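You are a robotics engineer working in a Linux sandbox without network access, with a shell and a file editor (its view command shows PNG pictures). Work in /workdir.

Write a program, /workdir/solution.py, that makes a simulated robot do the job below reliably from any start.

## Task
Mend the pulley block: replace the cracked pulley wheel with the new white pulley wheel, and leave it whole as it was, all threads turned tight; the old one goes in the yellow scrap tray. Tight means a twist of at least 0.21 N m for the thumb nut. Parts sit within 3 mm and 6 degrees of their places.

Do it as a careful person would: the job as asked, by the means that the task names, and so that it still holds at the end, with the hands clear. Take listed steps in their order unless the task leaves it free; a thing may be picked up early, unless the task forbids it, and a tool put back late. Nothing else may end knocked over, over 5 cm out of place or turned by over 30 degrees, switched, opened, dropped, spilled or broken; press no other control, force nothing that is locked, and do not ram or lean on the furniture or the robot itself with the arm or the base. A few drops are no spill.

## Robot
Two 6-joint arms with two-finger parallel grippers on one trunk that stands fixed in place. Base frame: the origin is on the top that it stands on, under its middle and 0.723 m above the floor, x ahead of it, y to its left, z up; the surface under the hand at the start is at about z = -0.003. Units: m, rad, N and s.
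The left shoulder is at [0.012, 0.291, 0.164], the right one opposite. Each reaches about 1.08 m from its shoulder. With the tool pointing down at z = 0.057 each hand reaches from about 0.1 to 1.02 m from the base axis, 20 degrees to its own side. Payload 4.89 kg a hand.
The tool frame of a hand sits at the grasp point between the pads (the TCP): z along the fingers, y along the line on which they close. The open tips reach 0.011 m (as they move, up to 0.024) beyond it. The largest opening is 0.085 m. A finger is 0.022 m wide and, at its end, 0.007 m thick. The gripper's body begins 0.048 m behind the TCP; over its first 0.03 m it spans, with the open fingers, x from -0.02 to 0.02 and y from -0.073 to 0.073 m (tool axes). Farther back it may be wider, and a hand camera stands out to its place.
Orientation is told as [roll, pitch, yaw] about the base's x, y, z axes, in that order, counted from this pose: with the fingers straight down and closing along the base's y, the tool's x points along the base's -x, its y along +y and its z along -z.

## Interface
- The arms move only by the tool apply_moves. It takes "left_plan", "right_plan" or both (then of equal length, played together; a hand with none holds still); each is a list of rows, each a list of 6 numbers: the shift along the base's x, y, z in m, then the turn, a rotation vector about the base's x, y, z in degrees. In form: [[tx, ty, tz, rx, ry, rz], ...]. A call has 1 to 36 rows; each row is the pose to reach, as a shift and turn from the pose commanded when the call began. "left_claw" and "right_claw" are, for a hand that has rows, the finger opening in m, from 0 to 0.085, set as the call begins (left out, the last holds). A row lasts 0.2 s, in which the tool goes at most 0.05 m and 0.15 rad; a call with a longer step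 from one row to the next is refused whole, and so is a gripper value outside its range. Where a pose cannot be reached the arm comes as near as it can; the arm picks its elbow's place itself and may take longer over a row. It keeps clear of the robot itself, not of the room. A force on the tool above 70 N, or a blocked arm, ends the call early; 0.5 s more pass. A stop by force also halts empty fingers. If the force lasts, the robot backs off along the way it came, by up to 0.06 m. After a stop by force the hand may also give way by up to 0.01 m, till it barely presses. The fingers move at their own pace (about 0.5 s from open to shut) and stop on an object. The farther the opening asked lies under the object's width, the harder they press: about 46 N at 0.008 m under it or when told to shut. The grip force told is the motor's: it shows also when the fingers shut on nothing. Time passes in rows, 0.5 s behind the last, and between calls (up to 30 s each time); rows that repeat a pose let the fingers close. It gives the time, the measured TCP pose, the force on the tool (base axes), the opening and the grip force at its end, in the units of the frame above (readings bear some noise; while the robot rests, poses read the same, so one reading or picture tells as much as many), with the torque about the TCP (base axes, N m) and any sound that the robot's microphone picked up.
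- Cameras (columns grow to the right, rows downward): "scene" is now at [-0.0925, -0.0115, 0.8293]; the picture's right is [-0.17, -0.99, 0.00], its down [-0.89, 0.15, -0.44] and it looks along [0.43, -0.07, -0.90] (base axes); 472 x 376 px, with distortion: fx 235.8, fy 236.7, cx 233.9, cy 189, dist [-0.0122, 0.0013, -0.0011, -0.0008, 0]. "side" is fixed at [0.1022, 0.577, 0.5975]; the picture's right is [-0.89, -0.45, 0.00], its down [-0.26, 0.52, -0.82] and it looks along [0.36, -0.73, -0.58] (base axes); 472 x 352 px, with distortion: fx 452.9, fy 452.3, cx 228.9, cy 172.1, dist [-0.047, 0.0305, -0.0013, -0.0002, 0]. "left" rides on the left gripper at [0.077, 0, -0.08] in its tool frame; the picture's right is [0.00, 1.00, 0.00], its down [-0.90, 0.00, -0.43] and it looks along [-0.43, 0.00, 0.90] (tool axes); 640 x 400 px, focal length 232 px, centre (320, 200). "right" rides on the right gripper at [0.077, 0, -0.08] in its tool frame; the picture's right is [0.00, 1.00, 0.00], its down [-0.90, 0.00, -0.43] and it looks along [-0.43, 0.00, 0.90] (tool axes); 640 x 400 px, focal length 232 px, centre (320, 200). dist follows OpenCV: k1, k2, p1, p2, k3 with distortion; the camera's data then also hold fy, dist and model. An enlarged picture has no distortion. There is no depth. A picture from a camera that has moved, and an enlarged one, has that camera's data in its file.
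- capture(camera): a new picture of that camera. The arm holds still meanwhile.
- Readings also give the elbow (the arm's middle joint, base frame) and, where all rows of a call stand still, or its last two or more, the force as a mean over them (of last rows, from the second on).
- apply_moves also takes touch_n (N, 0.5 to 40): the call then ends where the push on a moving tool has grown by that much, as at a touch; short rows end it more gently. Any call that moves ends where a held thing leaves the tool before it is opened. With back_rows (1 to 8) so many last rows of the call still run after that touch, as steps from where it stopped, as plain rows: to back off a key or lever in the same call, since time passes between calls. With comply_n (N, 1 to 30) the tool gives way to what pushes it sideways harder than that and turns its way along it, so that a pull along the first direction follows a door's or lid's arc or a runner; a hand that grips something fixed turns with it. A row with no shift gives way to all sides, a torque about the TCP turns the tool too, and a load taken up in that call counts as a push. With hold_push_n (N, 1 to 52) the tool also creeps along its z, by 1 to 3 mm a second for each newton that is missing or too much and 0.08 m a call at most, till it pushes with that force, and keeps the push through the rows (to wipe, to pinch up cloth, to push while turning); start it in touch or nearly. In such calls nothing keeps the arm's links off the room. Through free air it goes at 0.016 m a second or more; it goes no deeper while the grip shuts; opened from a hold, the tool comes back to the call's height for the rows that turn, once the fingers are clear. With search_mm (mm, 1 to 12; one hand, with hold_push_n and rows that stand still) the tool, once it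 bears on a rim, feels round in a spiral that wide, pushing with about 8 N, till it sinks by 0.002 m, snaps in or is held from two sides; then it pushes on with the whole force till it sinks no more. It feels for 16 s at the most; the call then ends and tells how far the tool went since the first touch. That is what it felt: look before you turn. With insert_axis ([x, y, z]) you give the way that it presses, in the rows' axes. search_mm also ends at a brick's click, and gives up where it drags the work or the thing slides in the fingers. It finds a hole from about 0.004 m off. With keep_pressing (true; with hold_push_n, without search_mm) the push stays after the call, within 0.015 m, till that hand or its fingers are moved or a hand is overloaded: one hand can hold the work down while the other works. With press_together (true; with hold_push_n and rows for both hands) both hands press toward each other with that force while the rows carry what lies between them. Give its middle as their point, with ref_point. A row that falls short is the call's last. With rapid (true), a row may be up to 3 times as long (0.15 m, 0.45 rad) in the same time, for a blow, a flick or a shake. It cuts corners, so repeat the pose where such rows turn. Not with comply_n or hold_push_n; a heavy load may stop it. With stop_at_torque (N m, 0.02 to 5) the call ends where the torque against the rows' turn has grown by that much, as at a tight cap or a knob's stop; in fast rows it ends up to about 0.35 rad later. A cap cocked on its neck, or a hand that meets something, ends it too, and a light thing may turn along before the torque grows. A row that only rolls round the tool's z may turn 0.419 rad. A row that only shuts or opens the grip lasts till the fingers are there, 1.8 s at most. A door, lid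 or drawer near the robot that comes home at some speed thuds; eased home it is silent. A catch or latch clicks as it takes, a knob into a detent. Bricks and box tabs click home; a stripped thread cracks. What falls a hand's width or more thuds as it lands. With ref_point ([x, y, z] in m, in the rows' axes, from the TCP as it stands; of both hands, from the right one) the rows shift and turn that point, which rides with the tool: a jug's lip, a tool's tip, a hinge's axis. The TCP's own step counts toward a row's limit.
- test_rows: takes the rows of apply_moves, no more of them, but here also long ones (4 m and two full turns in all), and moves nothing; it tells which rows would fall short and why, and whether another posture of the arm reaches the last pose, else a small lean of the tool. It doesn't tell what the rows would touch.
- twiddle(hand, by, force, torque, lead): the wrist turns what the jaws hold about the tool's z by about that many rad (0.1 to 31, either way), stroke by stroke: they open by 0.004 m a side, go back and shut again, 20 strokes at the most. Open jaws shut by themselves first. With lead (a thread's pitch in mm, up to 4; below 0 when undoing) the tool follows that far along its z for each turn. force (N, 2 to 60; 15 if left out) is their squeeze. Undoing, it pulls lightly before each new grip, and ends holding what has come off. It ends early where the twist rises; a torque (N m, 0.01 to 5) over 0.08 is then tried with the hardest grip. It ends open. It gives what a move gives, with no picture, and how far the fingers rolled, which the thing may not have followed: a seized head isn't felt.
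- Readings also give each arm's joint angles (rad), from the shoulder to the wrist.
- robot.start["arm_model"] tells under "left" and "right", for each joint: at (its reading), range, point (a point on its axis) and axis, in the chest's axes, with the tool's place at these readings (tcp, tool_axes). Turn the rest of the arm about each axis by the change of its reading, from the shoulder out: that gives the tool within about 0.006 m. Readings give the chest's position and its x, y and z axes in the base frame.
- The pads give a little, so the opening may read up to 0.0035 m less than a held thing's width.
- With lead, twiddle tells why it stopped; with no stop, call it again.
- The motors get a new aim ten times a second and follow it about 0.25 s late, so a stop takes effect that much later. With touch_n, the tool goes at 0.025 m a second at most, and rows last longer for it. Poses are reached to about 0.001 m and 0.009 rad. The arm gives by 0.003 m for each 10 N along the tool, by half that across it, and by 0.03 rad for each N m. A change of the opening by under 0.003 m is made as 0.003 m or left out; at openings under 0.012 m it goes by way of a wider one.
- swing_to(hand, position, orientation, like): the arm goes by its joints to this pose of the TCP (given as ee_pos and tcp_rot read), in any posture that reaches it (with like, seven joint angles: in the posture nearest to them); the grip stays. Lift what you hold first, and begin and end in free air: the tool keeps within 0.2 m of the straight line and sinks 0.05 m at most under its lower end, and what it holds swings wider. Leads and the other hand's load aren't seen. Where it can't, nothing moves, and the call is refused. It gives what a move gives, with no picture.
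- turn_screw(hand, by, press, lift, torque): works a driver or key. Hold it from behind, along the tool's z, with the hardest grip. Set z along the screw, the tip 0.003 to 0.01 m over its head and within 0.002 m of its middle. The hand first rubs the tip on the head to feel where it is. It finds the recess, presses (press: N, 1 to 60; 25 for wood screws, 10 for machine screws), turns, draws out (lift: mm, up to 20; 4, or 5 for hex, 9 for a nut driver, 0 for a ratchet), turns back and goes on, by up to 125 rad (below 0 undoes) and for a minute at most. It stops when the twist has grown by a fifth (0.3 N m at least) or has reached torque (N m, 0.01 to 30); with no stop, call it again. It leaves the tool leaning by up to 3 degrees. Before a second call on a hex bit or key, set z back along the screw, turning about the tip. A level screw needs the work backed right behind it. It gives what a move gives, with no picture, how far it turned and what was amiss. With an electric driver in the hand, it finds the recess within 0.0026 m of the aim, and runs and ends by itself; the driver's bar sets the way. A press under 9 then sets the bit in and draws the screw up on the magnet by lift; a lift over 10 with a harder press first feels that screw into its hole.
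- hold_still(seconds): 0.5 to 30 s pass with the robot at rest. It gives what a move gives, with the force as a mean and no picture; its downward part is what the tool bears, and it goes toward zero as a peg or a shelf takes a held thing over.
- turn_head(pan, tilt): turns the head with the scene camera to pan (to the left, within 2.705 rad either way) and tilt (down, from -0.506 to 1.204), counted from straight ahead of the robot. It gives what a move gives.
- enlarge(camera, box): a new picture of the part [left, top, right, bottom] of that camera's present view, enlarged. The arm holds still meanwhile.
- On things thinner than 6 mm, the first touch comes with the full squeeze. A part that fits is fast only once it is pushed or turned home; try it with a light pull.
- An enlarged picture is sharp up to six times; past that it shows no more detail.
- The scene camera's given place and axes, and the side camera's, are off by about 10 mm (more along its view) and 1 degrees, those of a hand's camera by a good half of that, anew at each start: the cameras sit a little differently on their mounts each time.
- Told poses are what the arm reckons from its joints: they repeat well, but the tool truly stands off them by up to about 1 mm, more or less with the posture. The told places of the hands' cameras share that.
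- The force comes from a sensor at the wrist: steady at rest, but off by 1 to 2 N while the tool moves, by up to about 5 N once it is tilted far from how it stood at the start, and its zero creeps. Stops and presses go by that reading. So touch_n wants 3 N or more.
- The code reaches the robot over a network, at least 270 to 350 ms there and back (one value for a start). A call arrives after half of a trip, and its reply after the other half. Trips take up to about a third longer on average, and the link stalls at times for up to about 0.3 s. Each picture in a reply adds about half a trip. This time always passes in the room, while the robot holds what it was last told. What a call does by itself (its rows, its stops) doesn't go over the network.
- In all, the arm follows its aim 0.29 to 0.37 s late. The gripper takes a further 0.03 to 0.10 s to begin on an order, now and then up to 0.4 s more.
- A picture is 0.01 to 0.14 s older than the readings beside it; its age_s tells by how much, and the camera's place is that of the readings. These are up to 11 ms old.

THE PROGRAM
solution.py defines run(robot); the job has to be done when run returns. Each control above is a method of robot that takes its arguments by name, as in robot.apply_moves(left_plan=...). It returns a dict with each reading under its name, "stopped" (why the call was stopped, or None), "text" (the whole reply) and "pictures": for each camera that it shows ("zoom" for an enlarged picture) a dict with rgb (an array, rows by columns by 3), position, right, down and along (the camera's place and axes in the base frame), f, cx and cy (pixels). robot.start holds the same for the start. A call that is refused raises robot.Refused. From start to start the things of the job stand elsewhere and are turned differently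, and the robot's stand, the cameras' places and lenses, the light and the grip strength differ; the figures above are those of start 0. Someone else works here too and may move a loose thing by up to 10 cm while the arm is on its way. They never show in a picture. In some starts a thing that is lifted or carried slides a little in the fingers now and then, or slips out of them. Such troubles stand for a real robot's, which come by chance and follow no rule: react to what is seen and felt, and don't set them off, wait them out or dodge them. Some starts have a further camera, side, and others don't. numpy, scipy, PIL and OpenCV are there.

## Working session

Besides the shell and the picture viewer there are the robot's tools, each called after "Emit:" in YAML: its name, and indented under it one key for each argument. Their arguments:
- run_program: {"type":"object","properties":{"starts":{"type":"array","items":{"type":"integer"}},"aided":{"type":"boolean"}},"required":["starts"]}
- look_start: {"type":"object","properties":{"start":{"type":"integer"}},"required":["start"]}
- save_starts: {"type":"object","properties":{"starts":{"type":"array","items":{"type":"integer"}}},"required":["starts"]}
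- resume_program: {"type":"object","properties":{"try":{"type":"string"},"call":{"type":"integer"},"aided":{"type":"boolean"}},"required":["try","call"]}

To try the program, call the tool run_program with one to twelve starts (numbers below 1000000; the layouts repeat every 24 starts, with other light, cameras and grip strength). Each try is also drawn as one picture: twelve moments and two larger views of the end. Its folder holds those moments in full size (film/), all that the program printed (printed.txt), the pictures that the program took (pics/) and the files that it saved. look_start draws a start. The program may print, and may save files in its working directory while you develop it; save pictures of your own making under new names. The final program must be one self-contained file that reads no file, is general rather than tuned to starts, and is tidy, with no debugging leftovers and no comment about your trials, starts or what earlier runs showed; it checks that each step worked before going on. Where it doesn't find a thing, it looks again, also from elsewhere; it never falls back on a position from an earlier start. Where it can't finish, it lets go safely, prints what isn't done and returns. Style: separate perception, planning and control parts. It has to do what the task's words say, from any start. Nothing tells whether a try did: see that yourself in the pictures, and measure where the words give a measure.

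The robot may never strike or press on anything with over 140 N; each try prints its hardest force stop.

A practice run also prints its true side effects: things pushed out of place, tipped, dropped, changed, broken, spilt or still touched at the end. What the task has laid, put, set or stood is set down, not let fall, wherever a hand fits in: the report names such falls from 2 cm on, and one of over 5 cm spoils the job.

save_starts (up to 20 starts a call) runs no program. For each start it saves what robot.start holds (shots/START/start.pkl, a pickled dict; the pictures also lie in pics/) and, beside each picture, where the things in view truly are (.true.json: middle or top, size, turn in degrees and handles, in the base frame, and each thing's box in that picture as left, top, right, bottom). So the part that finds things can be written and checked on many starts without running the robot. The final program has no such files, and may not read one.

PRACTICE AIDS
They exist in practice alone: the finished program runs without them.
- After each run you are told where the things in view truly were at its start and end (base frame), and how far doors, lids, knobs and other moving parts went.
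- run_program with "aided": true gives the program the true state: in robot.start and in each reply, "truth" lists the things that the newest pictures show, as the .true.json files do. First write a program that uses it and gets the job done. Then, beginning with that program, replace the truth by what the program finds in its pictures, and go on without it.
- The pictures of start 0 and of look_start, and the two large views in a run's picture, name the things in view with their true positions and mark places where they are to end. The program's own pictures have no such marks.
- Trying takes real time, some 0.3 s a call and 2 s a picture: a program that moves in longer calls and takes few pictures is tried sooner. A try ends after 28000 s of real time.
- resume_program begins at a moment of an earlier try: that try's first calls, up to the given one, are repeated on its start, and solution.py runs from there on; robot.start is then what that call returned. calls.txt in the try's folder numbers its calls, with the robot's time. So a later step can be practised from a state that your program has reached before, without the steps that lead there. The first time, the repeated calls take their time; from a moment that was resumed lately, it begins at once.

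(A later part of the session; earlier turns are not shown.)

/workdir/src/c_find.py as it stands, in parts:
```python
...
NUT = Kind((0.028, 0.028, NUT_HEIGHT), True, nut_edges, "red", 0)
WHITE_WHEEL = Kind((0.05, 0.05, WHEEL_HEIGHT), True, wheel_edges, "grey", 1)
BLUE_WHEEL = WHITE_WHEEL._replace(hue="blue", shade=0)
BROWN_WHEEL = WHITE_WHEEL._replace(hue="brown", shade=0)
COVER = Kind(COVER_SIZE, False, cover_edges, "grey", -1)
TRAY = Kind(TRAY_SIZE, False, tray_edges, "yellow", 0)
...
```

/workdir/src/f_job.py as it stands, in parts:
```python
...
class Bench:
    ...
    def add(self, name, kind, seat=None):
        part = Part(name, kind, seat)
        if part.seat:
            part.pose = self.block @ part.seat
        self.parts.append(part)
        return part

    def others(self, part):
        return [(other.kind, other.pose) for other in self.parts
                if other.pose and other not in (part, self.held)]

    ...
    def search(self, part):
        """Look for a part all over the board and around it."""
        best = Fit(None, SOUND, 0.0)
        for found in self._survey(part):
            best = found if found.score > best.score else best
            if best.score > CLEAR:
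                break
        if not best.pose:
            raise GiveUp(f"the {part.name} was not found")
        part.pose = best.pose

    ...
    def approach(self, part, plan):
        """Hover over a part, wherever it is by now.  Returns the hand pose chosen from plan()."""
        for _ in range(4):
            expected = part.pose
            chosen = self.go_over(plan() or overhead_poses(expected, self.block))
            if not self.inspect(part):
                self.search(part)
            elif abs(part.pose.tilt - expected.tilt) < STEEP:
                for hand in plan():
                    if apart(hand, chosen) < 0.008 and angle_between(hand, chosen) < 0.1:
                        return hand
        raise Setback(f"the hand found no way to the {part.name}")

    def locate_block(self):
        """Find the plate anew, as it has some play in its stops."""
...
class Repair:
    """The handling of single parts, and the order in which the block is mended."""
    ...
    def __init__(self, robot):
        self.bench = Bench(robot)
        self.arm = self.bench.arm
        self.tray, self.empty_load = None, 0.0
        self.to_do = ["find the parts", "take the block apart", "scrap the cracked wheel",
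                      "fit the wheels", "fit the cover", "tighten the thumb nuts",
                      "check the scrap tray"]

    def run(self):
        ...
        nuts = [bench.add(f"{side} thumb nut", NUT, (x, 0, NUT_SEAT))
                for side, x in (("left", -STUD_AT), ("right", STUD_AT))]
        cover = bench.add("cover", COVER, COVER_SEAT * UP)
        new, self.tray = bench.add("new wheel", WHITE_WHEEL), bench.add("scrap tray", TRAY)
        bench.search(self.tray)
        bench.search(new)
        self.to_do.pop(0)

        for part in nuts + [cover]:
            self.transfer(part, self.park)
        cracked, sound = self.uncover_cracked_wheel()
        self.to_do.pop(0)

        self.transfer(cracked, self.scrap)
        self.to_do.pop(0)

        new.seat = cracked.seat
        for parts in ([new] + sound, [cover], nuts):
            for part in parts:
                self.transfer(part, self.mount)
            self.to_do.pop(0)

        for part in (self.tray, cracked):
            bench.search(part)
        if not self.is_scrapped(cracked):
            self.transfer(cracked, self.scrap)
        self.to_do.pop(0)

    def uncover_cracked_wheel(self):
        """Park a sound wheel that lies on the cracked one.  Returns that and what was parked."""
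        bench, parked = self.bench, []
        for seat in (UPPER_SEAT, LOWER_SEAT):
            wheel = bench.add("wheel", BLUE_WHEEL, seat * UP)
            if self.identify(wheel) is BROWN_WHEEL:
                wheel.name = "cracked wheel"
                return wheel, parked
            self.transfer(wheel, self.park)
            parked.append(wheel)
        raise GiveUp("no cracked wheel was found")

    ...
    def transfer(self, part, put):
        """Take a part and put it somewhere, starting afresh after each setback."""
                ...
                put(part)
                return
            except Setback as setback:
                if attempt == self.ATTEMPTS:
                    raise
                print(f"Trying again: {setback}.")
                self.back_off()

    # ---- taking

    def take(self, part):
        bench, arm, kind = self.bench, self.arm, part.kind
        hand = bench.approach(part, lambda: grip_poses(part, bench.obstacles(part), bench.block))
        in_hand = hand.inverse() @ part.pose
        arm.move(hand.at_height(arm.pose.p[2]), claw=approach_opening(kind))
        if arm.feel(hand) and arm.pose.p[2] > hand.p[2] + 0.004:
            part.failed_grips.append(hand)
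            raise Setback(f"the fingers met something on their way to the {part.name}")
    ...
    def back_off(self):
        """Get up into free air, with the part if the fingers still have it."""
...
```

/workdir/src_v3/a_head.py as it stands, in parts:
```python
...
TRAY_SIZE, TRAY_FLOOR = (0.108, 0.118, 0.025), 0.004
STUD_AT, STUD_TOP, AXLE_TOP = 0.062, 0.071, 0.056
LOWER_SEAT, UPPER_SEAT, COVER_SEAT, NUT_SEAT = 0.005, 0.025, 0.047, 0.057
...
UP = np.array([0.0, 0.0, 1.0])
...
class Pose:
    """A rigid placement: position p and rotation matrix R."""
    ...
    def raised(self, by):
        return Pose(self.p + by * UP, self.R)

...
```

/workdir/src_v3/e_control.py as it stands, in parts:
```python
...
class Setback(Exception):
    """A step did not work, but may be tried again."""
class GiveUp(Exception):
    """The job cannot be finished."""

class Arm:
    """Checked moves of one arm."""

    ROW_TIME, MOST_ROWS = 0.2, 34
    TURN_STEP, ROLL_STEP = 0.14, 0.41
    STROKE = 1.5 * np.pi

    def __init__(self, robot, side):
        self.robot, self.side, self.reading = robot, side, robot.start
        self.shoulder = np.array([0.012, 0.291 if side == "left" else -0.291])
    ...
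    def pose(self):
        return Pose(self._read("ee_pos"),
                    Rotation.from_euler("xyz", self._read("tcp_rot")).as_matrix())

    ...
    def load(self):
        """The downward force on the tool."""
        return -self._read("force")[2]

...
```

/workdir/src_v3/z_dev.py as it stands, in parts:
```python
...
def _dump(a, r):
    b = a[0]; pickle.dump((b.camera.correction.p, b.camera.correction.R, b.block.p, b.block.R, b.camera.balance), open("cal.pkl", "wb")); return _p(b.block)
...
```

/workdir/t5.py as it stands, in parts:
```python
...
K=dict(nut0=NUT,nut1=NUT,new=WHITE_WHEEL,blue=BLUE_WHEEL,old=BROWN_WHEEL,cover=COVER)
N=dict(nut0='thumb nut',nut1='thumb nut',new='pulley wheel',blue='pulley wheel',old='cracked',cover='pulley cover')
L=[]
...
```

Emit:
run_program:
  starts: [29,40,24,27,32,35]
  aided: true

```text
start 29: the program ran to its end; ended at 1117 s after 621 calls; force stops 0; side effects: none; picture: runs/018_start29/film.png
truly, at the start (base frame, m): pulley wheel middle [0.178, -0.303, 0.01], turned -131.0 degrees; pulley wheel middle [0.253, -0.12, 0.035], turned -90.0 degrees; pulley cover middle [0.253, -0.12, 0.052], turned -90.0 degrees; thumb nut middle [0.253, -0.058, 0.066], turned -90.0 degrees; thumb nut middle [0.253, -0.182, 0.066], turned -90.0 degrees; cracked pulley wheel middle [0.253, -0.12, 0.015], turned -90.0 degrees; yellow scrap tray top [0.382, 0.016, 0.004], turned -90.0 degrees; pulley block leaflet middle [0.593, -0.118, 0.124], turned -90.0 degrees; scrap tray middle [0.382, 0.016, 0.013], turned -90.0 degrees; pulley block board middle [0.323, -0.12, -0.001], turned -90.0 degrees; pulley plate middle [0.253, -0.12, 0.036], turned -90.0 degrees; orange sock middle [0.491, -0.445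, 0.01], its own corners (two of the hem, then the upper outer ends) [[0.408, -0.486, 0.001], [0.506, -0.47, 0.017], [0.488, -0.456, -0.003], [0.5, -0.401, -0.003]], the middle of its top edge [0.497, -0.393, 0.021], 38% lying open; sock tray middle [0.475, -0.444, 0.004], turned -90.0 degrees; napkin middle [0.523, 0.219, 0.008], its own corners [[0.557, 0.191, -0.003], [0.462, 0.176, -0.008], [0.459, 0.263, 0.035], [0.565, 0.216, -0.008]], 25% lying open; face cloth middle [0.38, 0.225, 0.015], its own corners [[0.402, 0.173, 0.02], [0.347, 0.222, -0.006], [0.368, 0.162, -0.003], [0.486, 0.237, -0.006]], 24% lying open; orange sock middle [0.252, -0.473, 0.02], its own corners (two of the hem, then the upper outer ends) [[0.221, -0.524, 0.001], [0.285, -0.436, -0.001], [0.249, -0.416, -0.003], [0.302, -0.44, 0.006]], the middle of its top edge [0.279, -0.507, 0.023], 28% lying open
truly, at the end (base frame, m): pulley wheel middle [0.251, -0.119, 0.015], turned -132.0 degrees; pulley wheel middle [0.251, -0.119, 0.035], turned -45.0 degrees; pulley cover middle [0.251, -0.12, 0.052], turned -90.0 degrees; thumb nut middle [0.252, -0.057, 0.066], turned 93.0 degrees; thumb nut middle [0.251, -0.181, 0.066], turned 5.0 degrees; cracked pulley wheel middle [0.38, 0.015, 0.014], turned -91.0 degrees; yellow scrap tray top [0.381, 0.016, 0.004], turned -90.0 degrees; orange sock middle [0.491, -0.445, 0.01], its own corners (two of the hem, then the upper outer ends) [[0.408, -0.486, 0.001], [0.506, -0.47, 0.017], [0.488, -0.456, -0.003], [0.5, -0.401, -0.003]], the middle of its top edge [0.497, -0.393, 0.021], 38% lying open; sock tray middle [0.475, -0.444, 0.004], turned -90.0 degrees; pulley plate middle [0.251, -0.119, 0.036], turned -90.0 degrees; pulley block board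 middle [0.321, -0.119, -0.001], turned -90.0 degrees; scrap tray middle [0.381, 0.016, 0.013], turned -90.0 degrees; orange sock middle [0.252, -0.473, 0.02], its own corners (two of the hem, then the upper outer ends) [[0.221, -0.524, 0.001], [0.285, -0.436, -0.001], [0.249, -0.416, -0.003], [0.302, -0.44, 0.006]], the middle of its top edge [0.279, -0.507, 0.023], 28% lying open; pulley block leaflet middle [0.593, -0.118, 0.124], turned -90.0 degrees; linen tray middle [0.255, -0.47, 0.004], turned -90.0 degrees
Trying again: the right thumb nut is not in the fingers.
Trying again: the right thumb nut has moved.
Trying again: the left thumb nut is not in the fingers.
The left thumb nut is tightened to 0.35 N m.
Trying again: the right thumb nut is not in the fingers.
Trying again: the right thumb nut sits askew in the fingers.
Trying again: the right thumb nut does not lie flat.
Trying again: the right thumb nut sits askew in the fingers.
The right thumb nut is tightened to 0.36 N m.
The pulley block is mended.
sim 1116.4 real 1340

start 40: the program ran to its end; ended at 1021 s after 543 calls; force stops 0; side effects: none; picture: runs/018_start40/film.png
truly, at the start (base frame, m): pulley wheel middle [0.199, -0.064, 0.01], turned -156.0 degrees; pulley wheel middle [0.281, -0.08, 0.035], turned -89.0 degrees; pulley cover middle [0.281, -0.08, 0.052], turned -89.0 degrees; distance sleeve middle [0.279, -0.018, 0.026], turned -89.0 degrees; distance sleeve middle [0.282, -0.142, 0.026], turned -89.0 degrees; thumb nut middle [0.279, -0.018, 0.066], turned -89.0 degrees; thumb nut middle [0.282, -0.142, 0.066], turned -89.0 degrees; cracked pulley wheel middle [0.281, -0.08, 0.015], turned -89.0 degrees; yellow scrap tray top [0.407, 0.059,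 0.004], turned -89.0 degrees; orange sock middle [0.526, -0.4, 0.01], its own corners (two of the hem, then the upper outer ends) [[0.444, -0.442, 0.001], [0.54, -0.425, 0.017], [0.523, -0.41, -0.003], [0.533, -0.355, -0.003]], the middle of its top edge [0.53, -0.347, 0.021], 38% lying open; pulley block leaflet middle [0.62, -0.071, 0.124], turned -89.0 degrees; sock tray middle [0.509, -0.399, 0.004], turned -89.0 degrees; napkin middle [0.544, 0.265, 0.008], its own corners [[0.579, 0.237, -0.003], [0.483, 0.221, -0.008], [0.479, 0.307, 0.035], [0.586, 0.263, -0.008]], 25% lying open; scrap tray middle [0.407, 0.059, 0.013], turned -89.0 degrees; face cloth middle [0.401, 0.269, 0.015], its own corners [[0.424, 0.217, 0.02], [0.367, 0.264, -0.006], [0.39, 0.205, -0.003], [0.506, 0.282, -0.006]], 24% lying open; orange sock middle [0.287, -0.433, 0.02], its own corners (two of the hem, then the upper outer ends) [[0.257, -0.484, 0.001], [0.319, -0.395, -0.001], [0.282, -0.375, -0.003], [0.337, -0.398, 0.005]], the middle of its top edge [0.314, -0.466, 0.023], 28% lying open
truly, at the end (base frame, m): pulley wheel middle [0.28, -0.079, 0.015], turned -80.0 degrees; pulley wheel middle [0.28, -0.079, 0.035], turned -43.0 degrees; pulley cover middle [0.28, -0.079, 0.052], turned -89.0 degrees; distance sleeve middle [0.279, -0.017, 0.026], turned -89.0 degrees; distance sleeve middle [0.282, -0.141, 0.026], turned -89.0 degrees; thumb nut middle [0.279, -0.017, 0.066], turned -73.0 degrees; thumb nut middle [0.282, -0.141, 0.066], turned 5.0 degrees; cracked pulley wheel middle [0.406, 0.058, 0.014], turned -88.0 degrees; yellow scrap tray top [0.407, 0.059, 0.004], turned -88.0 degrees; orange sock middle [0.526, -0.4, 0.01], its own corners (two of the hem,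 then the upper outer ends) [[0.444, -0.442, 0.001], [0.54, -0.425, 0.017], [0.523, -0.41, -0.003], [0.533, -0.355, -0.003]], the middle of its top edge [0.53, -0.347, 0.021], 38% lying open; pulley plate middle [0.28, -0.079, 0.036], turned -89.0 degrees; sock tray middle [0.509, -0.399, 0.004], turned -89.0 degrees; pulley block board middle [0.35, -0.078, -0.001], turned -88.0 degrees; orange sock middle [0.287, -0.433, 0.02], its own corners (two of the hem, then the upper outer ends) [[0.257, -0.484, 0.001], [0.319, -0.395, -0.001], [0.282, -0.375, -0.003], [0.337, -0.398, 0.005]], the middle of its top edge [0.314, -0.466, 0.023], 28% lying open; scrap tray middle [0.407, 0.059, 0.013], turned -88.0 degrees; linen tray middle [0.29, -0.429, 0.004], turned -89.0 degrees
Trying again: the right thumb nut is not in the fingers.
Trying again: the cover is not in the fingers.
Trying again: the cover is not in the fingers.
Trying again: the left thumb nut is not in the fingers.
The left thumb nut is tightened to 0.32 N m.
The right thumb nut is tightened to 0.38 N m.
The pulley block is mended.
sim 1020.3 real 1234

start 24: the program ran to its end; ended at 1103 s after 614 calls; force stops 0; side effects: none; picture: runs/018_start24/film.png
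truly, at the start (base frame, m): pulley wheel middle [0.226, -0.085, 0.018], turned 133.0 degrees; pulley wheel middle [0.311, -0.055, 0.043], turned -90.0 degrees; pulley cover middle [0.311, -0.055, 0.06], turned -90.0 degrees; distance sleeve middle [0.311, 0.007, 0.034], turned -90.0 degrees; distance sleeve middle [0.311, -0.117, 0.034], turned -90.0 degrees; thumb nut middle [0.311, 0.007, 0.073], turned -90.0 degrees; thumb nut middle [0.311, -0.117, 0.073], turned -90.0 degrees; cracked pulley wheel middle [0.311, -0.055, 0.023], turned -90.0 degrees; yellow scrap tray top [0.441, 0.08, 0.012], turned -90.0 degrees; scrap tray middle [0.441, 0.08, 0.02], turned -90.0 degrees; orange sock middle [0.547, -0.381, 0.018], its own corners (two of the hem, then the upper outer ends) [[0.464, -0.421, 0.008], [0.562, -0.406, 0.025], [0.544, -0.392, 0.004], [0.556, -0.337, 0.004]], the middle of its top edge [0.553, -0.329, 0.029], 38% lying open; pulley block leaflet middle [0.65, -0.054, 0.131], turned -90.0 degrees; sock tray middle [0.531, -0.38, 0.011], turned -90.0 degrees; pulley block board middle [0.381, -0.055, 0.006], turned -90.0 degrees; face cloth middle [0.44, 0.29, 0.023], its own corners [[0.461, 0.238, 0.027], [0.406, 0.287, 0.002], [0.427, 0.227, 0.005], [0.546, 0.301, 0.001]], 24% lying open; pulley plate middle [0.311, -0.055, 0.043], turned -90.0 degrees
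truly, at the end (base frame, m): pulley wheel middle [0.311, -0.054, 0.023], turned -155.0 degrees; pulley wheel middle [0.311, -0.054, 0.043], turned -20.0 degrees; pulley cover middle [0.311, -0.055, 0.06], turned -91.0 degrees; distance sleeve middle [0.312, 0.007, 0.034], turned -90.0 degrees; distance sleeve middle [0.311, -0.117, 0.034], turned -27.0 degrees; thumb nut middle [0.311, 0.008, 0.073], turned 64.0 degrees; thumb nut middle [0.31, -0.116, 0.073], turned -88.0 degrees; cracked pulley wheel middle [0.44, 0.08, 0.022], turned -90.0 degrees; yellow scrap tray top [0.441, 0.08, 0.012], turned -90.0 degrees; orange sock middle [0.547, -0.381, 0.018], its own corners (two of the hem, then the upper outer ends) [[0.464, -0.421, 0.008], [0.562, -0.406, 0.025], [0.544, -0.392, 0.004], [0.556, -0.337, 0.004]], the middle of its top edge [0.553, -0.329, 0.029], 38% lying open; sock tray middle [0.531, -0.38, 0.011], turned -90.0 degrees; pulley plate middle [0.311, -0.054, 0.043], turned -90.0 degrees; orange sock middle [0.308, -0.408, 0.027], its own corners (two of the hem, then the upper outer ends) [[0.276, -0.458, 0.008], [0.341, -0.371, 0.007], [0.305, -0.35, 0.004], [0.359, -0.374, 0.013]], the middle of its top edge [0.334, -0.442, 0.031], 28% lying open; pulley block board middle [0.381, -0.055, 0.006], turned -90.0 degrees; linen tray middle [0.311, -0.405, 0.011], turned -90.0 degrees; scrap tray middle [0.441, 0.08, 0.02], turned -90.0 degrees
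Trying again: the left thumb nut is not in the fingers.
Trying again: the cover is not in the fingers.
Trying again: the new wheel is not in the fingers.
Trying again: the wheel is not in the fingers.
Trying again: the cover did not come up.
Trying again: the left thumb nut is not in the fingers.
Trying again: the left thumb nut has moved.
The left thumb nut is tightened to 0.33 N m.
Trying again: the right thumb nut is not in the fingers.
The right thumb nut is tightened to 0.33 N m.
The pulley block is mended.
sim 1103.0 real 1243

start 27: the program ran to its end; ended at 1014 s after 552 calls; force stops 0; side effects: none; picture: runs/018_start27/film.png
truly, at the start (base frame, m): pulley wheel middle [0.297, -0.263, 0.009], turned -50.0 degrees; pulley wheel middle [0.299, -0.081, 0.034], turned -95.0 degrees; pulley cover middle [0.299, -0.08, 0.051], turned -95.0 degrees; distance sleeve middle [0.303, -0.019, 0.025], turned -95.0 degrees; thumb nut middle [0.303, -0.019, 0.065], turned -95.0 degrees; thumb nut middle [0.294, -0.142, 0.065], turned -95.0 degrees; cracked pulley wheel middle [0.299, -0.081, 0.014], turned -95.0 degrees; yellow scrap tray top [0.439, 0.044, 0.003], turned -95.0 degrees; orange sock middle [0.508, -0.424, 0.009], its own corners (two of the hem, then the upper outer ends) [[0.422, -0.458, 0.0], [0.521, -0.451, 0.016], [0.504, -0.435, -0.004], [0.521, -0.381, -0.004]], the middle of its top edge [0.518, -0.373, 0.02], 38% lying open; sock tray middle [0.492, -0.422, 0.003], turned -95.0 degrees; pulley block leaflet middle [0.637, -0.107, 0.123], turned -95.0 degrees; orange sock middle [0.268, -0.433, 0.019], its own corners (two of the hem, then the upper outer ends) [[0.232, -0.48, 0.0], [0.304, -0.398, -0.002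], [0.269, -0.375, -0.004], [0.321, -0.403, 0.005]], the middle of its top edge [0.291, -0.468, 0.022], 28% lying open; scrap tray middle [0.439, 0.044, 0.012], turned -95.0 degrees; linen tray middle [0.271, -0.429, 0.003], turned -95.0 degrees; napkin middle [0.596, 0.235, 0.007], its own corners [[0.628, 0.203, -0.004], [0.532, 0.197, -0.009], [0.536, 0.283, 0.034], [0.638, 0.228, -0.009]], 25% lying open; face cloth middle [0.455, 0.253, 0.014], its own corners [[0.472, 0.199, 0.019], [0.421, 0.252, -0.007], [0.437, 0.191, -0.004], [0.561, 0.255, -0.007]], 24% lying open
truly, at the end (base frame, m): pulley wheel middle [0.298, -0.081, 0.014], turned -50.0 degrees; pulley wheel middle [0.298, -0.081, 0.034], turned -94.0 degrees; pulley cover middle [0.298, -0.081, 0.051], turned -95.0 degrees; distance sleeve middle [0.304, -0.019, 0.025], turned -95.0 degrees; distance sleeve middle [0.293, -0.142, 0.025], turned -95.0 degrees; thumb nut middle [0.303, -0.019, 0.065], turned -115.0 degrees; thumb nut middle [0.293, -0.142, 0.065], turned -30.0 degrees; cracked pulley wheel middle [0.439, 0.043, 0.013], turned -90.0 degrees; yellow scrap tray top [0.438, 0.044, 0.003], turned -94.0 degrees; orange sock middle [0.508, -0.424, 0.009], its own corners (two of the hem, then the upper outer ends) [[0.422, -0.458, 0.0], [0.521, -0.451, 0.016], [0.504, -0.435, -0.004], [0.521, -0.381, -0.004]], the middle of its top edge [0.518, -0.373, 0.02], 38% lying open; pulley plate middle [0.298, -0.081, 0.035], turned -95.0 degrees; sock tray middle [0.492, -0.422, 0.003], turned -95.0 degrees; pulley block board middle [0.368, -0.086, -0.002], turned -94.0 degrees; orange sock middle [0.268, -0.433, 0.019], its own corners (two of the hem, then the upper outer ends) [[0.232,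 -0.48, 0.0], [0.304, -0.398, -0.002], [0.269, -0.375, -0.004], [0.321, -0.403, 0.005]], the middle of its top edge [0.291, -0.468, 0.022], 28% lying open; scrap tray middle [0.438, 0.044, 0.012], turned -94.0 degrees; linen tray middle [0.271, -0.429, 0.003], turned -95.0 degrees
Trying again: the right thumb nut is not in the fingers.
Trying again: the right thumb nut has moved.
Trying again: the left thumb nut has moved.
Trying again: the left thumb nut is not in the fingers.
The left thumb nut is tightened to 0.31 N m.
Trying again: the right thumb nut is not in the fingers.
The right thumb nut is tightened to 0.30 N m.
The pulley block is mended.
sim 1013.8 real 1248

start 32: the program ran to its end; ended at 1409 s after 852 calls; force stops 0; side effects: none; picture: runs/018_start32/film.png
truly, at the start (base frame, m): pulley wheel middle [0.374, -0.201, 0.018], turned 86.0 degrees; pulley wheel middle [0.284, -0.058, 0.043], turned -86.0 degrees; pulley cover middle [0.284, -0.058, 0.059], turned -86.0 degrees; distance sleeve middle [0.279, 0.004, 0.033], turned -86.0 degrees; thumb nut middle [0.279, 0.004, 0.073], turned -86.0 degrees; thumb nut middle [0.288, -0.12, 0.073], turned -86.0 degrees; cracked pulley wheel middle [0.284, -0.058, 0.023], turned -86.0 degrees; yellow scrap tray top [0.404, 0.086, 0.012], turned -86.0 degrees; pulley block leaflet middle [0.622, -0.034, 0.131], turned -86.0 degrees; orange sock middle [0.543, -0.367, 0.017], its own corners (two of the hem, then the upper outer ends) [[0.463, -0.413, 0.008], [0.559, -0.391, 0.025], [0.54, -0.378, 0.004], [0.548, -0.322, 0.004]], the middle of its top edge [0.545, -0.314, 0.029], 38% lying open; sock tray middle [0.526, -0.367, 0.011], turned -86.0 degrees; scrap tray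 middle [0.404, 0.086, 0.02], turned -86.0 degrees; pulley block board middle [0.353, -0.053, 0.006], turned -86.0 degrees; orange sock middle [0.306, -0.411, 0.027], its own corners (two of the hem, then the upper outer ends) [[0.278, -0.463, 0.008], [0.336, -0.371, 0.007], [0.299, -0.353, 0.004], [0.354, -0.374, 0.013]], the middle of its top edge [0.335, -0.443, 0.03], 28% lying open; pulley plate middle [0.284, -0.058, 0.043], turned -86.0 degrees; linen tray middle [0.309, -0.407, 0.011], turned -86.0 degrees
truly, at the end (base frame, m): pulley wheel middle [0.283, -0.057, 0.023], turned 85.0 degrees; pulley wheel middle [0.283, -0.057, 0.043], turned -37.0 degrees; pulley cover middle [0.283, -0.057, 0.059], turned -86.0 degrees; distance sleeve middle [0.279, 0.005, 0.033], turned -76.0 degrees; distance sleeve middle [0.287, -0.119, 0.034], turned -86.0 degrees; thumb nut middle [0.279, 0.004, 0.073], turned 40.0 degrees; thumb nut middle [0.292, -0.092, 0.026], turned 76.0 degrees; cracked pulley wheel middle [0.403, 0.085, 0.022], turned -84.0 degrees; yellow scrap tray top [0.404, 0.086, 0.012], turned -86.0 degrees; orange sock middle [0.543, -0.367, 0.017], its own corners (two of the hem, then the upper outer ends) [[0.463, -0.413, 0.008], [0.559, -0.391, 0.025], [0.54, -0.378, 0.004], [0.548, -0.322, 0.004]], the middle of its top edge [0.545, -0.314, 0.029], 38% lying open; sock tray middle [0.526, -0.367, 0.011], turned -86.0 degrees; orange sock middle [0.306, -0.411, 0.027], its own corners (two of the hem, then the upper outer ends) [[0.278, -0.463, 0.008], [0.336, -0.371, 0.007], [0.299, -0.353, 0.004], [0.354, -0.374, 0.013]], the middle of its top edge [0.335, -0.443, 0.03], 28% lying open; linen tray middle [0.309, -0.407, 0.011], turned -86.0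 degrees; pulley plate middle [0.283, -0.057, 0.043], turned -86.0 degrees; pulley block board middle [0.353, -0.053, 0.006], turned -86.0 degrees; pulley block leaflet middle [0.622, -0.034, 0.131], turned -86.0 degrees
Trying again: the left thumb nut is not in the fingers.
Trying again: the wheel is not in the fingers.
Trying again: the wheel does not lie flat.
Trying again: the fingers met something on their way to the wheel.
Trying again: the cover is not in the fingers.
Trying again: the cover is not in the fingers.
Trying again: the left thumb nut sits askew in the fingers.
Trying again: the left thumb nut is not in the fingers.
Trying again: the left thumb nut sits askew in the fingers.
The left thumb nut is tightened to 0.31 N m.
Trying again: the right thumb nut is not in the fingers.
Stopped, because the right thumb nut was not found. Not done: tighten the thumb nuts, check the scrap tray.
sim 1409.0 real 1543

start 35: the program ran to its end; ended at 970 s after 511 calls; force stops 0; side effects: none; picture: runs/018_start35/film.png
truly, at the start (base frame, m): pulley wheel middle [0.395, -0.064, 0.011], turned -92.0 degrees; pulley wheel middle [0.326, 0.007, 0.036], turned -96.0 degrees; pulley cover middle [0.326, 0.007, 0.053], turned -96.0 degrees; distance sleeve middle [0.333, 0.069, 0.027], turned -96.0 degrees; distance sleeve middle [0.319, -0.055, 0.027], turned -96.0 degrees; thumb nut middle [0.333, 0.069, 0.067], turned -96.0 degrees; thumb nut middle [0.319, -0.055, 0.067], turned -96.0 degrees; cracked pulley wheel middle [0.326, 0.007, 0.016], turned -96.0 degrees; yellow scrap tray top [0.471, 0.126, 0.005], turned -96.0 degrees; face cloth middle [0.493, 0.335, 0.016], its own corners [[0.509, 0.281, 0.021], [0.459, 0.335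, -0.005], [0.474, 0.274, -0.002], [0.6, 0.334, -0.005]], 24% lying open; scrap tray middle [0.471, 0.126, 0.014], turned -96.0 degrees; napkin middle [0.634, 0.312, 0.009], its own corners [[0.665, 0.28, -0.002], [0.568, 0.277, -0.007], [0.576, 0.363, 0.036], [0.676, 0.304, -0.007]], 25% lying open; pulley block leaflet middle [0.664, -0.031, 0.125], turned -96.0 degrees; tea towel middle [0.336, 0.343, 0.011], its own corners [[0.363, 0.387, 0.025], [0.302, 0.371, -0.007], [0.226, 0.29, 0.009], [0.392, 0.253, -0.007]], 22% lying open; orange sock middle [0.524, -0.344, 0.011], its own corners (two of the hem, then the upper outer ends) [[0.437, -0.375, 0.002], [0.536, -0.371, 0.018], [0.52, -0.354, -0.002], [0.538, -0.301, -0.002]], the middle of its top edge [0.536, -0.293, 0.022], 38% lying open; sock tray middle [0.508, -0.341, 0.005], turned -96.0 degrees
truly, at the end (base frame, m): pulley wheel middle [0.326, 0.008, 0.016], turned -18.0 degrees; pulley wheel middle [0.326, 0.008, 0.036], turned 4.0 degrees; pulley cover middle [0.326, 0.007, 0.053], turned -97.0 degrees; distance sleeve middle [0.333, 0.069, 0.027], turned -97.0 degrees; distance sleeve middle [0.319, -0.054, 0.027], turned -97.0 degrees; thumb nut middle [0.333, 0.069, 0.067], turned -31.0 degrees; thumb nut middle [0.318, -0.054, 0.067], turned -32.0 degrees; cracked pulley wheel middle [0.471, 0.126, 0.015], turned -95.0 degrees; yellow scrap tray top [0.472, 0.126, 0.005], turned -95.0 degrees; orange sock middle [0.524, -0.344, 0.011], its own corners (two of the hem, then the upper outer ends) [[0.437, -0.375, 0.002], [0.536, -0.371, 0.018], [0.52, -0.354, -0.002], [0.538, -0.301, -0.002]], the middle of its top edge [0.536, -0.293, 0.022], 38% lying open; pulley plate middle [0.326,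 0.008, 0.037], turned -97.0 degrees; sock tray middle [0.508, -0.341, 0.005], turned -96.0 degrees; pulley block board middle [0.395, -0.001, 0.0], turned -96.0 degrees; orange sock middle [0.284, -0.344, 0.021], its own corners (two of the hem, then the upper outer ends) [[0.246, -0.39, 0.002], [0.321, -0.311, 0.0], [0.287, -0.286, -0.002], [0.338, -0.316, 0.007]], the middle of its top edge [0.306, -0.38, 0.024], 28% lying open; scrap tray middle [0.472, 0.126, 0.014], turned -95.0 degrees; linen tray middle [0.287, -0.341, 0.005], turned -96.0 degrees
Trying again: the left thumb nut is not in the fingers.
Trying again: the cracked wheel is not in the fingers.
Trying again: the wheel is not in the fingers.
The left thumb nut is tightened to 0.36 N m.
The right thumb nut is tightened to 0.36 N m.
The pulley block is mended.
sim 969.4 real 1179
```

```bash
cd /workdir && grep -h FAULT runs/018_*/log.txt | grep "nut tcp" | cut -c1-200 | sed "s/'thumb nut', //g"; ls runs/018_start32/film | head -20
```

```text
[91 182s] FAULT left thumb nut tcp -4.9 107.9 120.3 [('-15.2 86.3 8.2', 0), ('61.7 0.1 65.2', 0)]
[433 754s] FAULT left thumb nut tcp 0.1 49.8 120.1 [('0.3 49.8 8.2', 0), ('62.4 118.7 8.2', 0)]
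[529 942s] FAULT right thumb nut tcp 0.7 50.8 120.0 [('-62.9 0.3 65.2', 0), ('18.9 70.5 8.2', 0)]
[150 302s] FAULT right thumb nut tcp 61.4 48.3 120.4 [('0.0 117.1 8.8', 0), ('63.9 41.7 11.8', 42)]
[370 658s] FAULT left thumb nut tcp -0.3 49.5 119.9 [('-4.5 102.4 8.8', 0), ('60.5 118.1 8.8', 0)]
[457 834s] FAULT right thumb nut tcp 0.3 50.0 119.8 [('-61.4 1.1 65.8', 0), ('0.2 49.9 8.8', 0)]
[146 294s] FAULT right thumb nut tcp 60.8 67.6 120.4 [('-0.0 118.0 8.5', 0), ('58.3 43.5 8.5', 0)]
[381 678s] FAULT left thumb nut tcp -0.0 50.3 119.7 [('-0.4 85.4 8.5', 0), ('61.8 121.0 8.5', 0)]
[468 843s] FAULT right thumb nut tcp 61.0 0.4 119.7 [('-61.1 1.0 65.5', 0), ('44.0 145.9 8.5', 180)]
[91 183s] FAULT left thumb nut tcp -45.1 32.2 120.2 [('-10.6 182.5 8.7', 0), ('62.7 0.8 65.7', 0)]
[521 900s] FAULT left thumb nut tcp 4.2 111.1 130.0 [('4.3 111.9 11.7', 42), ('62.2 120.6 8.7', 0)]
[635 1132s] FAULT right thumb nut tcp 62.0 0.4 119.9 [('-61.1 1.0 65.7', 0), ('35.6 7.7 18.7', 59)]
[93 190s] FAULT left thumb nut tcp -11.9 117.3 119.7 [('-16.4 104.4 8.3', 0), ('62.6 0.5 65.3', 0)]
[150 308s] FAULT right thumb nut tcp 60.9 67.5 120.0 [('0.3 117.3 7.9', 0), ('64.9 26.6 16.9', 90)]
[401 729s] FAULT left thumb nut tcp -0.4 50.8 120.0 [('-1.4 77.2 7.9', 0), ('74.7 117.2 7.9', 0)]
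00_0s.png
01_44s.png
02_98s.png
03_146s.png
04_230s.png
05_325s.png
06_500s.png
07_694s.png
08_858s.png
09_1003s.png
10_1240s.png
11_1409s.png
```

View /workdir/runs/018_start32/film.png

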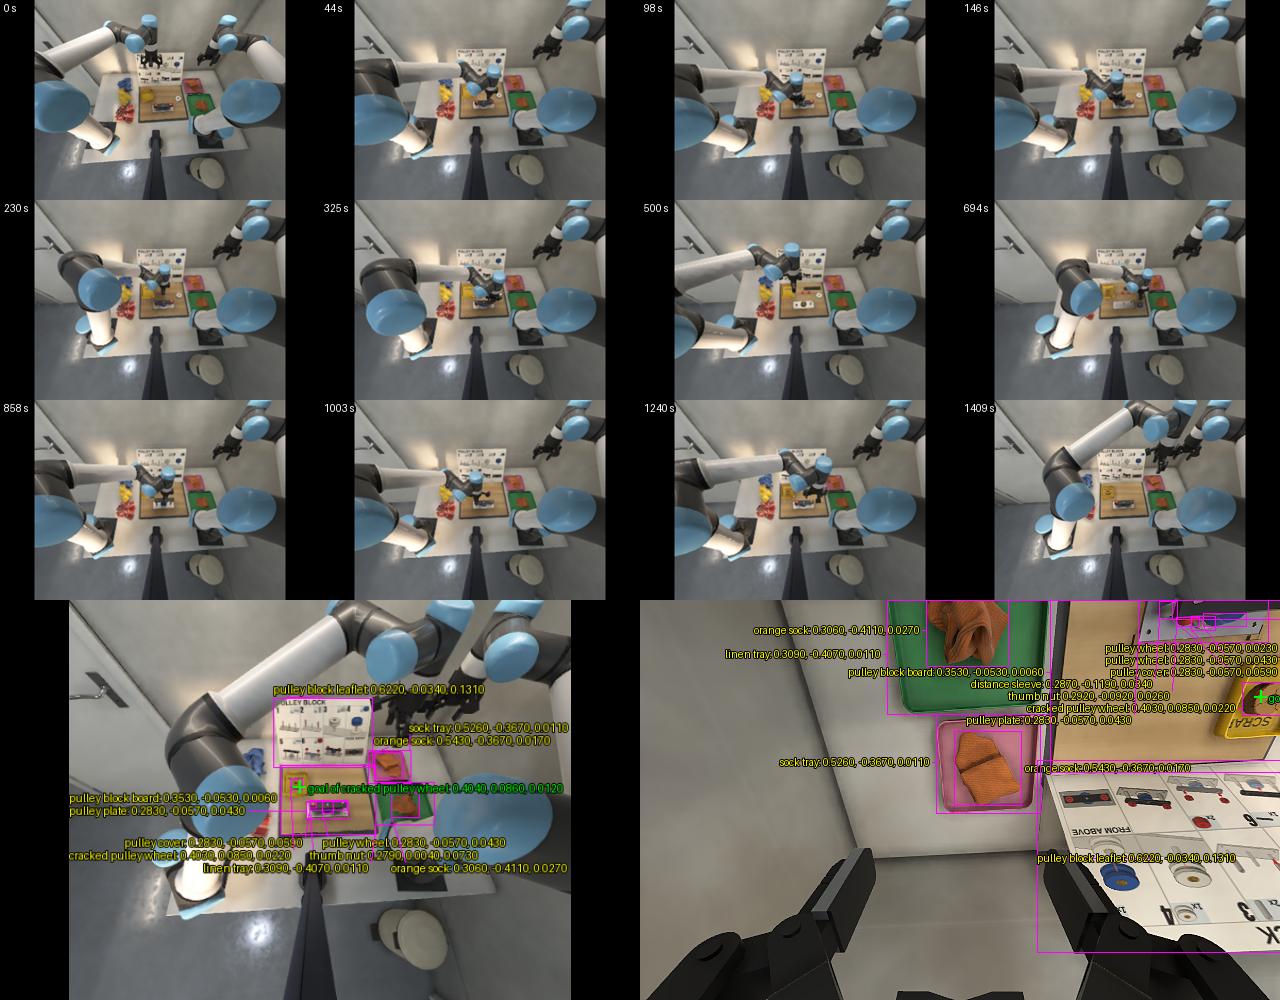

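```bash
cd /workdir && rm -rf src_v3 && cp -r src src_v3 && python3 - <<'E'
p='src/e_control.py'; s=open(p).read()
old='''class Arm:
'''
new='''class OutOfReach(GiveUp):
    """A thing cannot be found, or the fingers have no room at it."""


class Arm:
'''
s=s.replace(old,new,1); open(p,'w').write(s)
p='src/f_job.py'; s=open(p).read()
def rep(old,new):
    global s
    assert s.count(old)==1,old
    s=s.replace(old,new)
rep('''raise GiveUp(f"the {part.name} was not found")''','''raise OutOfReach(f"the {part.name} was not found")''')
rep('''        raise Setback(f"the hand found no way to the {part.name}")
''','''        if not plan():
            raise OutOfReach(f"the fingers have no room at the {part.name}")
        raise Setback(f"the hand found no way to the {part.name}")
''')
rep('''                      "fit the wheels", "fit the cover", "tighten the thumb nuts",
''','''                      "fit the wheels", "fit the cover and tighten its thumb nuts",
''')
rep('''        for part in nuts + [cover]:
            self.transfer(part, self.park)
''','''        self.open_block(cover, nuts, [])
''')
rep('''        for parts in ([new] + sound, [cover], nuts):
            for part in parts:
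                self.transfer(part, self.mount)
            self.to_do.pop(0)
''','''        for wheel in [new] + sound:
            self.transfer(wheel, self.mount)
        self.to_do.pop(0)

        self.close_block(cover, nuts)
        self.to_do.pop(0)
''')
rep('''    def uncover_cracked_wheel(self):
''','''    def open_block(self, cover, nuts, strays):
        """Park the fitted nuts and the cover, and then any nut that has rolled under it."""
        strays = strays + self.transfer_reachable(nuts, self.park)
        for part in [cover] + strays:
            self.transfer(part, self.park)

    def close_block(self, cover, nuts):
        """Fit the cover and the nuts; open up again if a nut may have rolled under the cover."""
        for _ in range(3):
            self.transfer(cover, self.mount)
            strays = self.transfer_reachable(nuts, self.mount)
            if not strays:
                return
            self.open_block(cover, [nut for nut in nuts if nut not in strays], strays)
        raise GiveUp("the thumb nuts keep getting lost")

    def uncover_cracked_wheel(self):
''')
rep('''    # ---- taking
''','''    def transfer_reachable(self, parts, put):
        """Transfer those parts that the hand can get at, and return the others."""
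        strays = []
        for part in parts:
            try:
                self.transfer(part, put)
            except OutOfReach as reason:
                print(f"Left for later: {reason}.")
                strays.append(part)
        return strays

    # ---- taking
''')
open(p,'w').write(s)
E
grep -n "FAULT right" -A8 runs/018_start32/log.txt | cut -c1-200; sed -n 632,642p runs/018_start32/calls.txt | cut -c1-150; grep -n "locate_block\|make_room" runs/018_start32/log.txt | tail -3;  grep "yellow 0.108" runs/018_start32/log.txt | tail -1
python3 - <<'E'
import pickle,numpy as np
c=pickle.load(open('/workdir/runs/018_start32/cal.pkl','rb'))
open('/workdir/src/z_resume.py','w').write(f'''
# ---- dev only
def _resume(self):
    b = self.bench
    c = [np.array(x) for x in {[np.array(x).tolist() for x in c]}]
    b.camera.correction, b.block, b.camera.balance = Pose(c[0], c[1]), Pose(c[2], c[3]), c[4]
    _dump([b], None)
    nuts = [b.add(f"{{side}} thumb nut", NUT, (x, 0, NUT_SEAT)) for side, x in (("left", -STUD_AT), ("right", STUD_AT))]
    nuts[1].pose = b.block @ Pose((0.062, 0.12, 0))
    cover = b.add("cover", COVER, COVER_SEAT * UP)
    b.add("new wheel", WHITE_WHEEL, LOWER_SEAT * UP); b.add("wheel", BLUE_WHEEL, UPPER_SEAT * UP)
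    self.tray = b.add("scrap tray", TRAY)
    self.back_off(); b.search(self.tray); b.locate_block()
    cr = b.add("cracked wheel", BROWN_WHEEL); cr.pose = self.tray.pose.raised(TRAY_FLOOR)
    self.open_block(cover, nuts[:1], nuts[1:])
    self.close_block(cover, nuts)
Repair.run = _resume
''')
E
./build.sh z_dev z_resume
```

```text
690:[635 1132s] FAULT right thumb nut tcp 62.0 0.4 119.9 [('thumb nut', '-61.1 1.0 65.7', 0), ('thumb nut', '35.6 7.7 18.7', 59)]
691-[635 1132s] SETBACK in mount the right thumb nut is not in the fingers
692-[635 1132s] STEP back_off
693-[636 1134s]   mv  3 0.0 0.0 0.0 [0.0, 0.0, 0.0] {} -> 286.5 -118.8 127.2 [0.0, 0.0, -1.504] F [-0.2, 1.1, -1.1] Mz 0.0 w 0.0161 0.1 
694-[637 1135s]   mv  1 0.0 0.0 0.0 [0.0, 0.0, 0.0] {'left_claw': 0.0281} -> 286.5 -118.8 127.2 [0.0, 0.0, -1.504] F [-0.6, 1.1, -0.8] Mz 0.0 w 0.028 0.0 
695-[638 1137s]   mv  3 0.0 0.0 0.1 [0.0, 0.0, 0.0] {} -> 286.5 -118.8 127.2 [0.0, 0.0, -1.504] F [-0.4, 1.3, -0.9] Mz 0.01 w 0.028 0.0 
696-[639 1138s]   mv  1 0.0 0.0 0.0 [0.0, 0.0, 0.0] {'left_claw': 0.085} -> 286.5 -118.8 127.1 [0.0, 0.0, -1.504] F [-0.3, 1.3, -0.8] Mz 0.01 w 0.0851 0.0 
697-[639 1138s] STEP take right thumb nut
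698-[641 1141s]   mv  6 120.4 9.7 0.2 [0.0, 0.0, -0.1] {'left_claw': 0.085} -> 407.5 -108.9 128.0 [0.0, 0.0, -1.504] F [-0.9, 0.2, -0.2] Mz 0.01 w 0.0851 0.2 
632 1129.1 s apply_moves
633 1130.8 s apply_moves
634 1132.2 s apply_moves
635 1132.5 s capture
636 1134.2 s apply_moves
637 1135.3 s apply_moves
638 1136.8 s apply_moves
639 1138.5 s apply_moves
640 1138.9 s test_rows
641 1141.0 s apply_moves
642 1141.3 s enlarge
523:[491 856s] locate_block (283.1 -57.0 7.3 y-85.7 t0.0)err -0.9 1.0 -13.2 pulley wheel tilt 0
614:[565 970s] locate_block (282.7 -56.7 7.3 y-85.8 t0.0)err -1.3 1.3 -13.2 pulley wheel tilt 0
686:[631 1128s] locate_block (282.0 -57.0 7.3 y-86.3 t0.0)err -1.0 -0.0 -13.2 pulley wheel tilt 0
[376 669s] best_fit yellow 0.108 n3 f2 (402.1 85.3 7.3 y-85.7 t0.0) s0.99 v0.67 err -1.9 -0.7 -0.2 scrap tray tilt 0
1787 solution.py
```

Emit:
resume_program:
  try: "018_start32"
  call: 639
  aided: true

```text
start 32: the program ran to its end; ended at 1644 s after 297 calls; force stops 0; side effects: none; picture: runs/019_start32/film.png
truly, at the start (base frame, m): pulley wheel middle [0.374, -0.201, 0.018], turned 86.0 degrees; pulley wheel middle [0.284, -0.058, 0.043], turned -86.0 degrees; pulley cover middle [0.284, -0.058, 0.059], turned -86.0 degrees; distance sleeve middle [0.279, 0.004, 0.033], turned -86.0 degrees; thumb nut middle [0.279, 0.004, 0.073], turned -86.0 degrees; thumb nut middle [0.288, -0.12, 0.073], turned -86.0 degrees; cracked pulley wheel middle [0.284, -0.058, 0.023], turned -86.0 degrees; yellow scrap tray top [0.404, 0.086, 0.012], turned -86.0 degrees; pulley block leaflet middle [0.622, -0.034, 0.131], turned -86.0 degrees; orange sock middle [0.543, -0.367, 0.017], its own corners (two of the hem, then the upper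 outer ends) [[0.463, -0.413, 0.008], [0.559, -0.391, 0.025], [0.54, -0.378, 0.004], [0.548, -0.322, 0.004]], the middle of its top edge [0.545, -0.314, 0.029], 38% lying open; sock tray middle [0.526, -0.367, 0.011], turned -86.0 degrees; scrap tray middle [0.404, 0.086, 0.02], turned -86.0 degrees; pulley block board middle [0.353, -0.053, 0.006], turned -86.0 degrees; orange sock middle [0.306, -0.411, 0.027], its own corners (two of the hem, then the upper outer ends) [[0.278, -0.463, 0.008], [0.336, -0.371, 0.007], [0.299, -0.353, 0.004], [0.354, -0.374, 0.013]], the middle of its top edge [0.335, -0.443, 0.03], 28% lying open; pulley plate middle [0.284, -0.058, 0.043], turned -86.0 degrees; linen tray middle [0.309, -0.407, 0.011], turned -86.0 degrees
truly, at the end (base frame, m): pulley wheel middle [0.284, -0.057, 0.023], turned 85.0 degrees; pulley wheel middle [0.284, -0.057, 0.043], turned -39.0 degrees; pulley cover middle [0.375, -0.196, 0.013], turned 4.0 degrees; distance sleeve middle [0.279, 0.005, 0.034], turned -76.0 degrees; distance sleeve middle [0.288, -0.119, 0.034], turned -86.0 degrees; thumb nut middle [0.401, -0.049, 0.016], turned 116.0 degrees; thumb nut middle [0.407, -0.111, 0.016], turned -154.0 degrees; cracked pulley wheel middle [0.403, 0.085, 0.022], turned -84.0 degrees; yellow scrap tray top [0.404, 0.086, 0.012], turned -86.0 degrees; pulley block board middle [0.354, -0.053, 0.006], turned -86.0 degrees; pulley plate middle [0.284, -0.057, 0.043], turned -86.0 degrees; pulley block leaflet middle [0.622, -0.034, 0.131], turned -86.0 degrees; scrap tray middle [0.404, 0.086, 0.02], turned -86.0 degrees; orange sock middle [0.543, -0.367, 0.017], its own corners (two of the hem, then the upper outer ends) [[0.463, -0.413, 0.008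], [0.559, -0.391, 0.025], [0.54, -0.378, 0.004], [0.548, -0.322, 0.004]], the middle of its top edge [0.545, -0.314, 0.029], 38% lying open; sock tray middle [0.526, -0.367, 0.011], turned -86.0 degrees; orange sock middle [0.306, -0.411, 0.027], its own corners (two of the hem, then the upper outer ends) [[0.278, -0.463, 0.008], [0.336, -0.371, 0.007], [0.299, -0.353, 0.004], [0.354, -0.374, 0.013]], the middle of its top edge [0.335, -0.443, 0.03], 28% lying open
Trying again: the right thumb nut has moved.
Trying again: the right thumb nut has moved.
Trying again: the right thumb nut has moved.
Trying again: the right thumb nut has moved.
Trying again: the right thumb nut found no footing.
Trying again: the right thumb nut found no footing.
Trying again: the right thumb nut found no footing.
Trying again: the right thumb nut found no footing.
Trying again: the right thumb nut found no footing.
Trying again: the right thumb nut found no footing.
Trying again: the right thumb nut found no footing.
Trying again: the right thumb nut found no footing.
Trying again: the right thumb nut found no footing.
Trying again: the right thumb nut found no footing.
Trying again: the right thumb nut found no footing.
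Stopped, because the right thumb nut found no footing. Not done: find the parts, take the block apart, scrap the cracked wheel, fit the wheels, fit the cover and tighten its thumb nuts, check the scrap tray.
sim 1643.9 real 712
```

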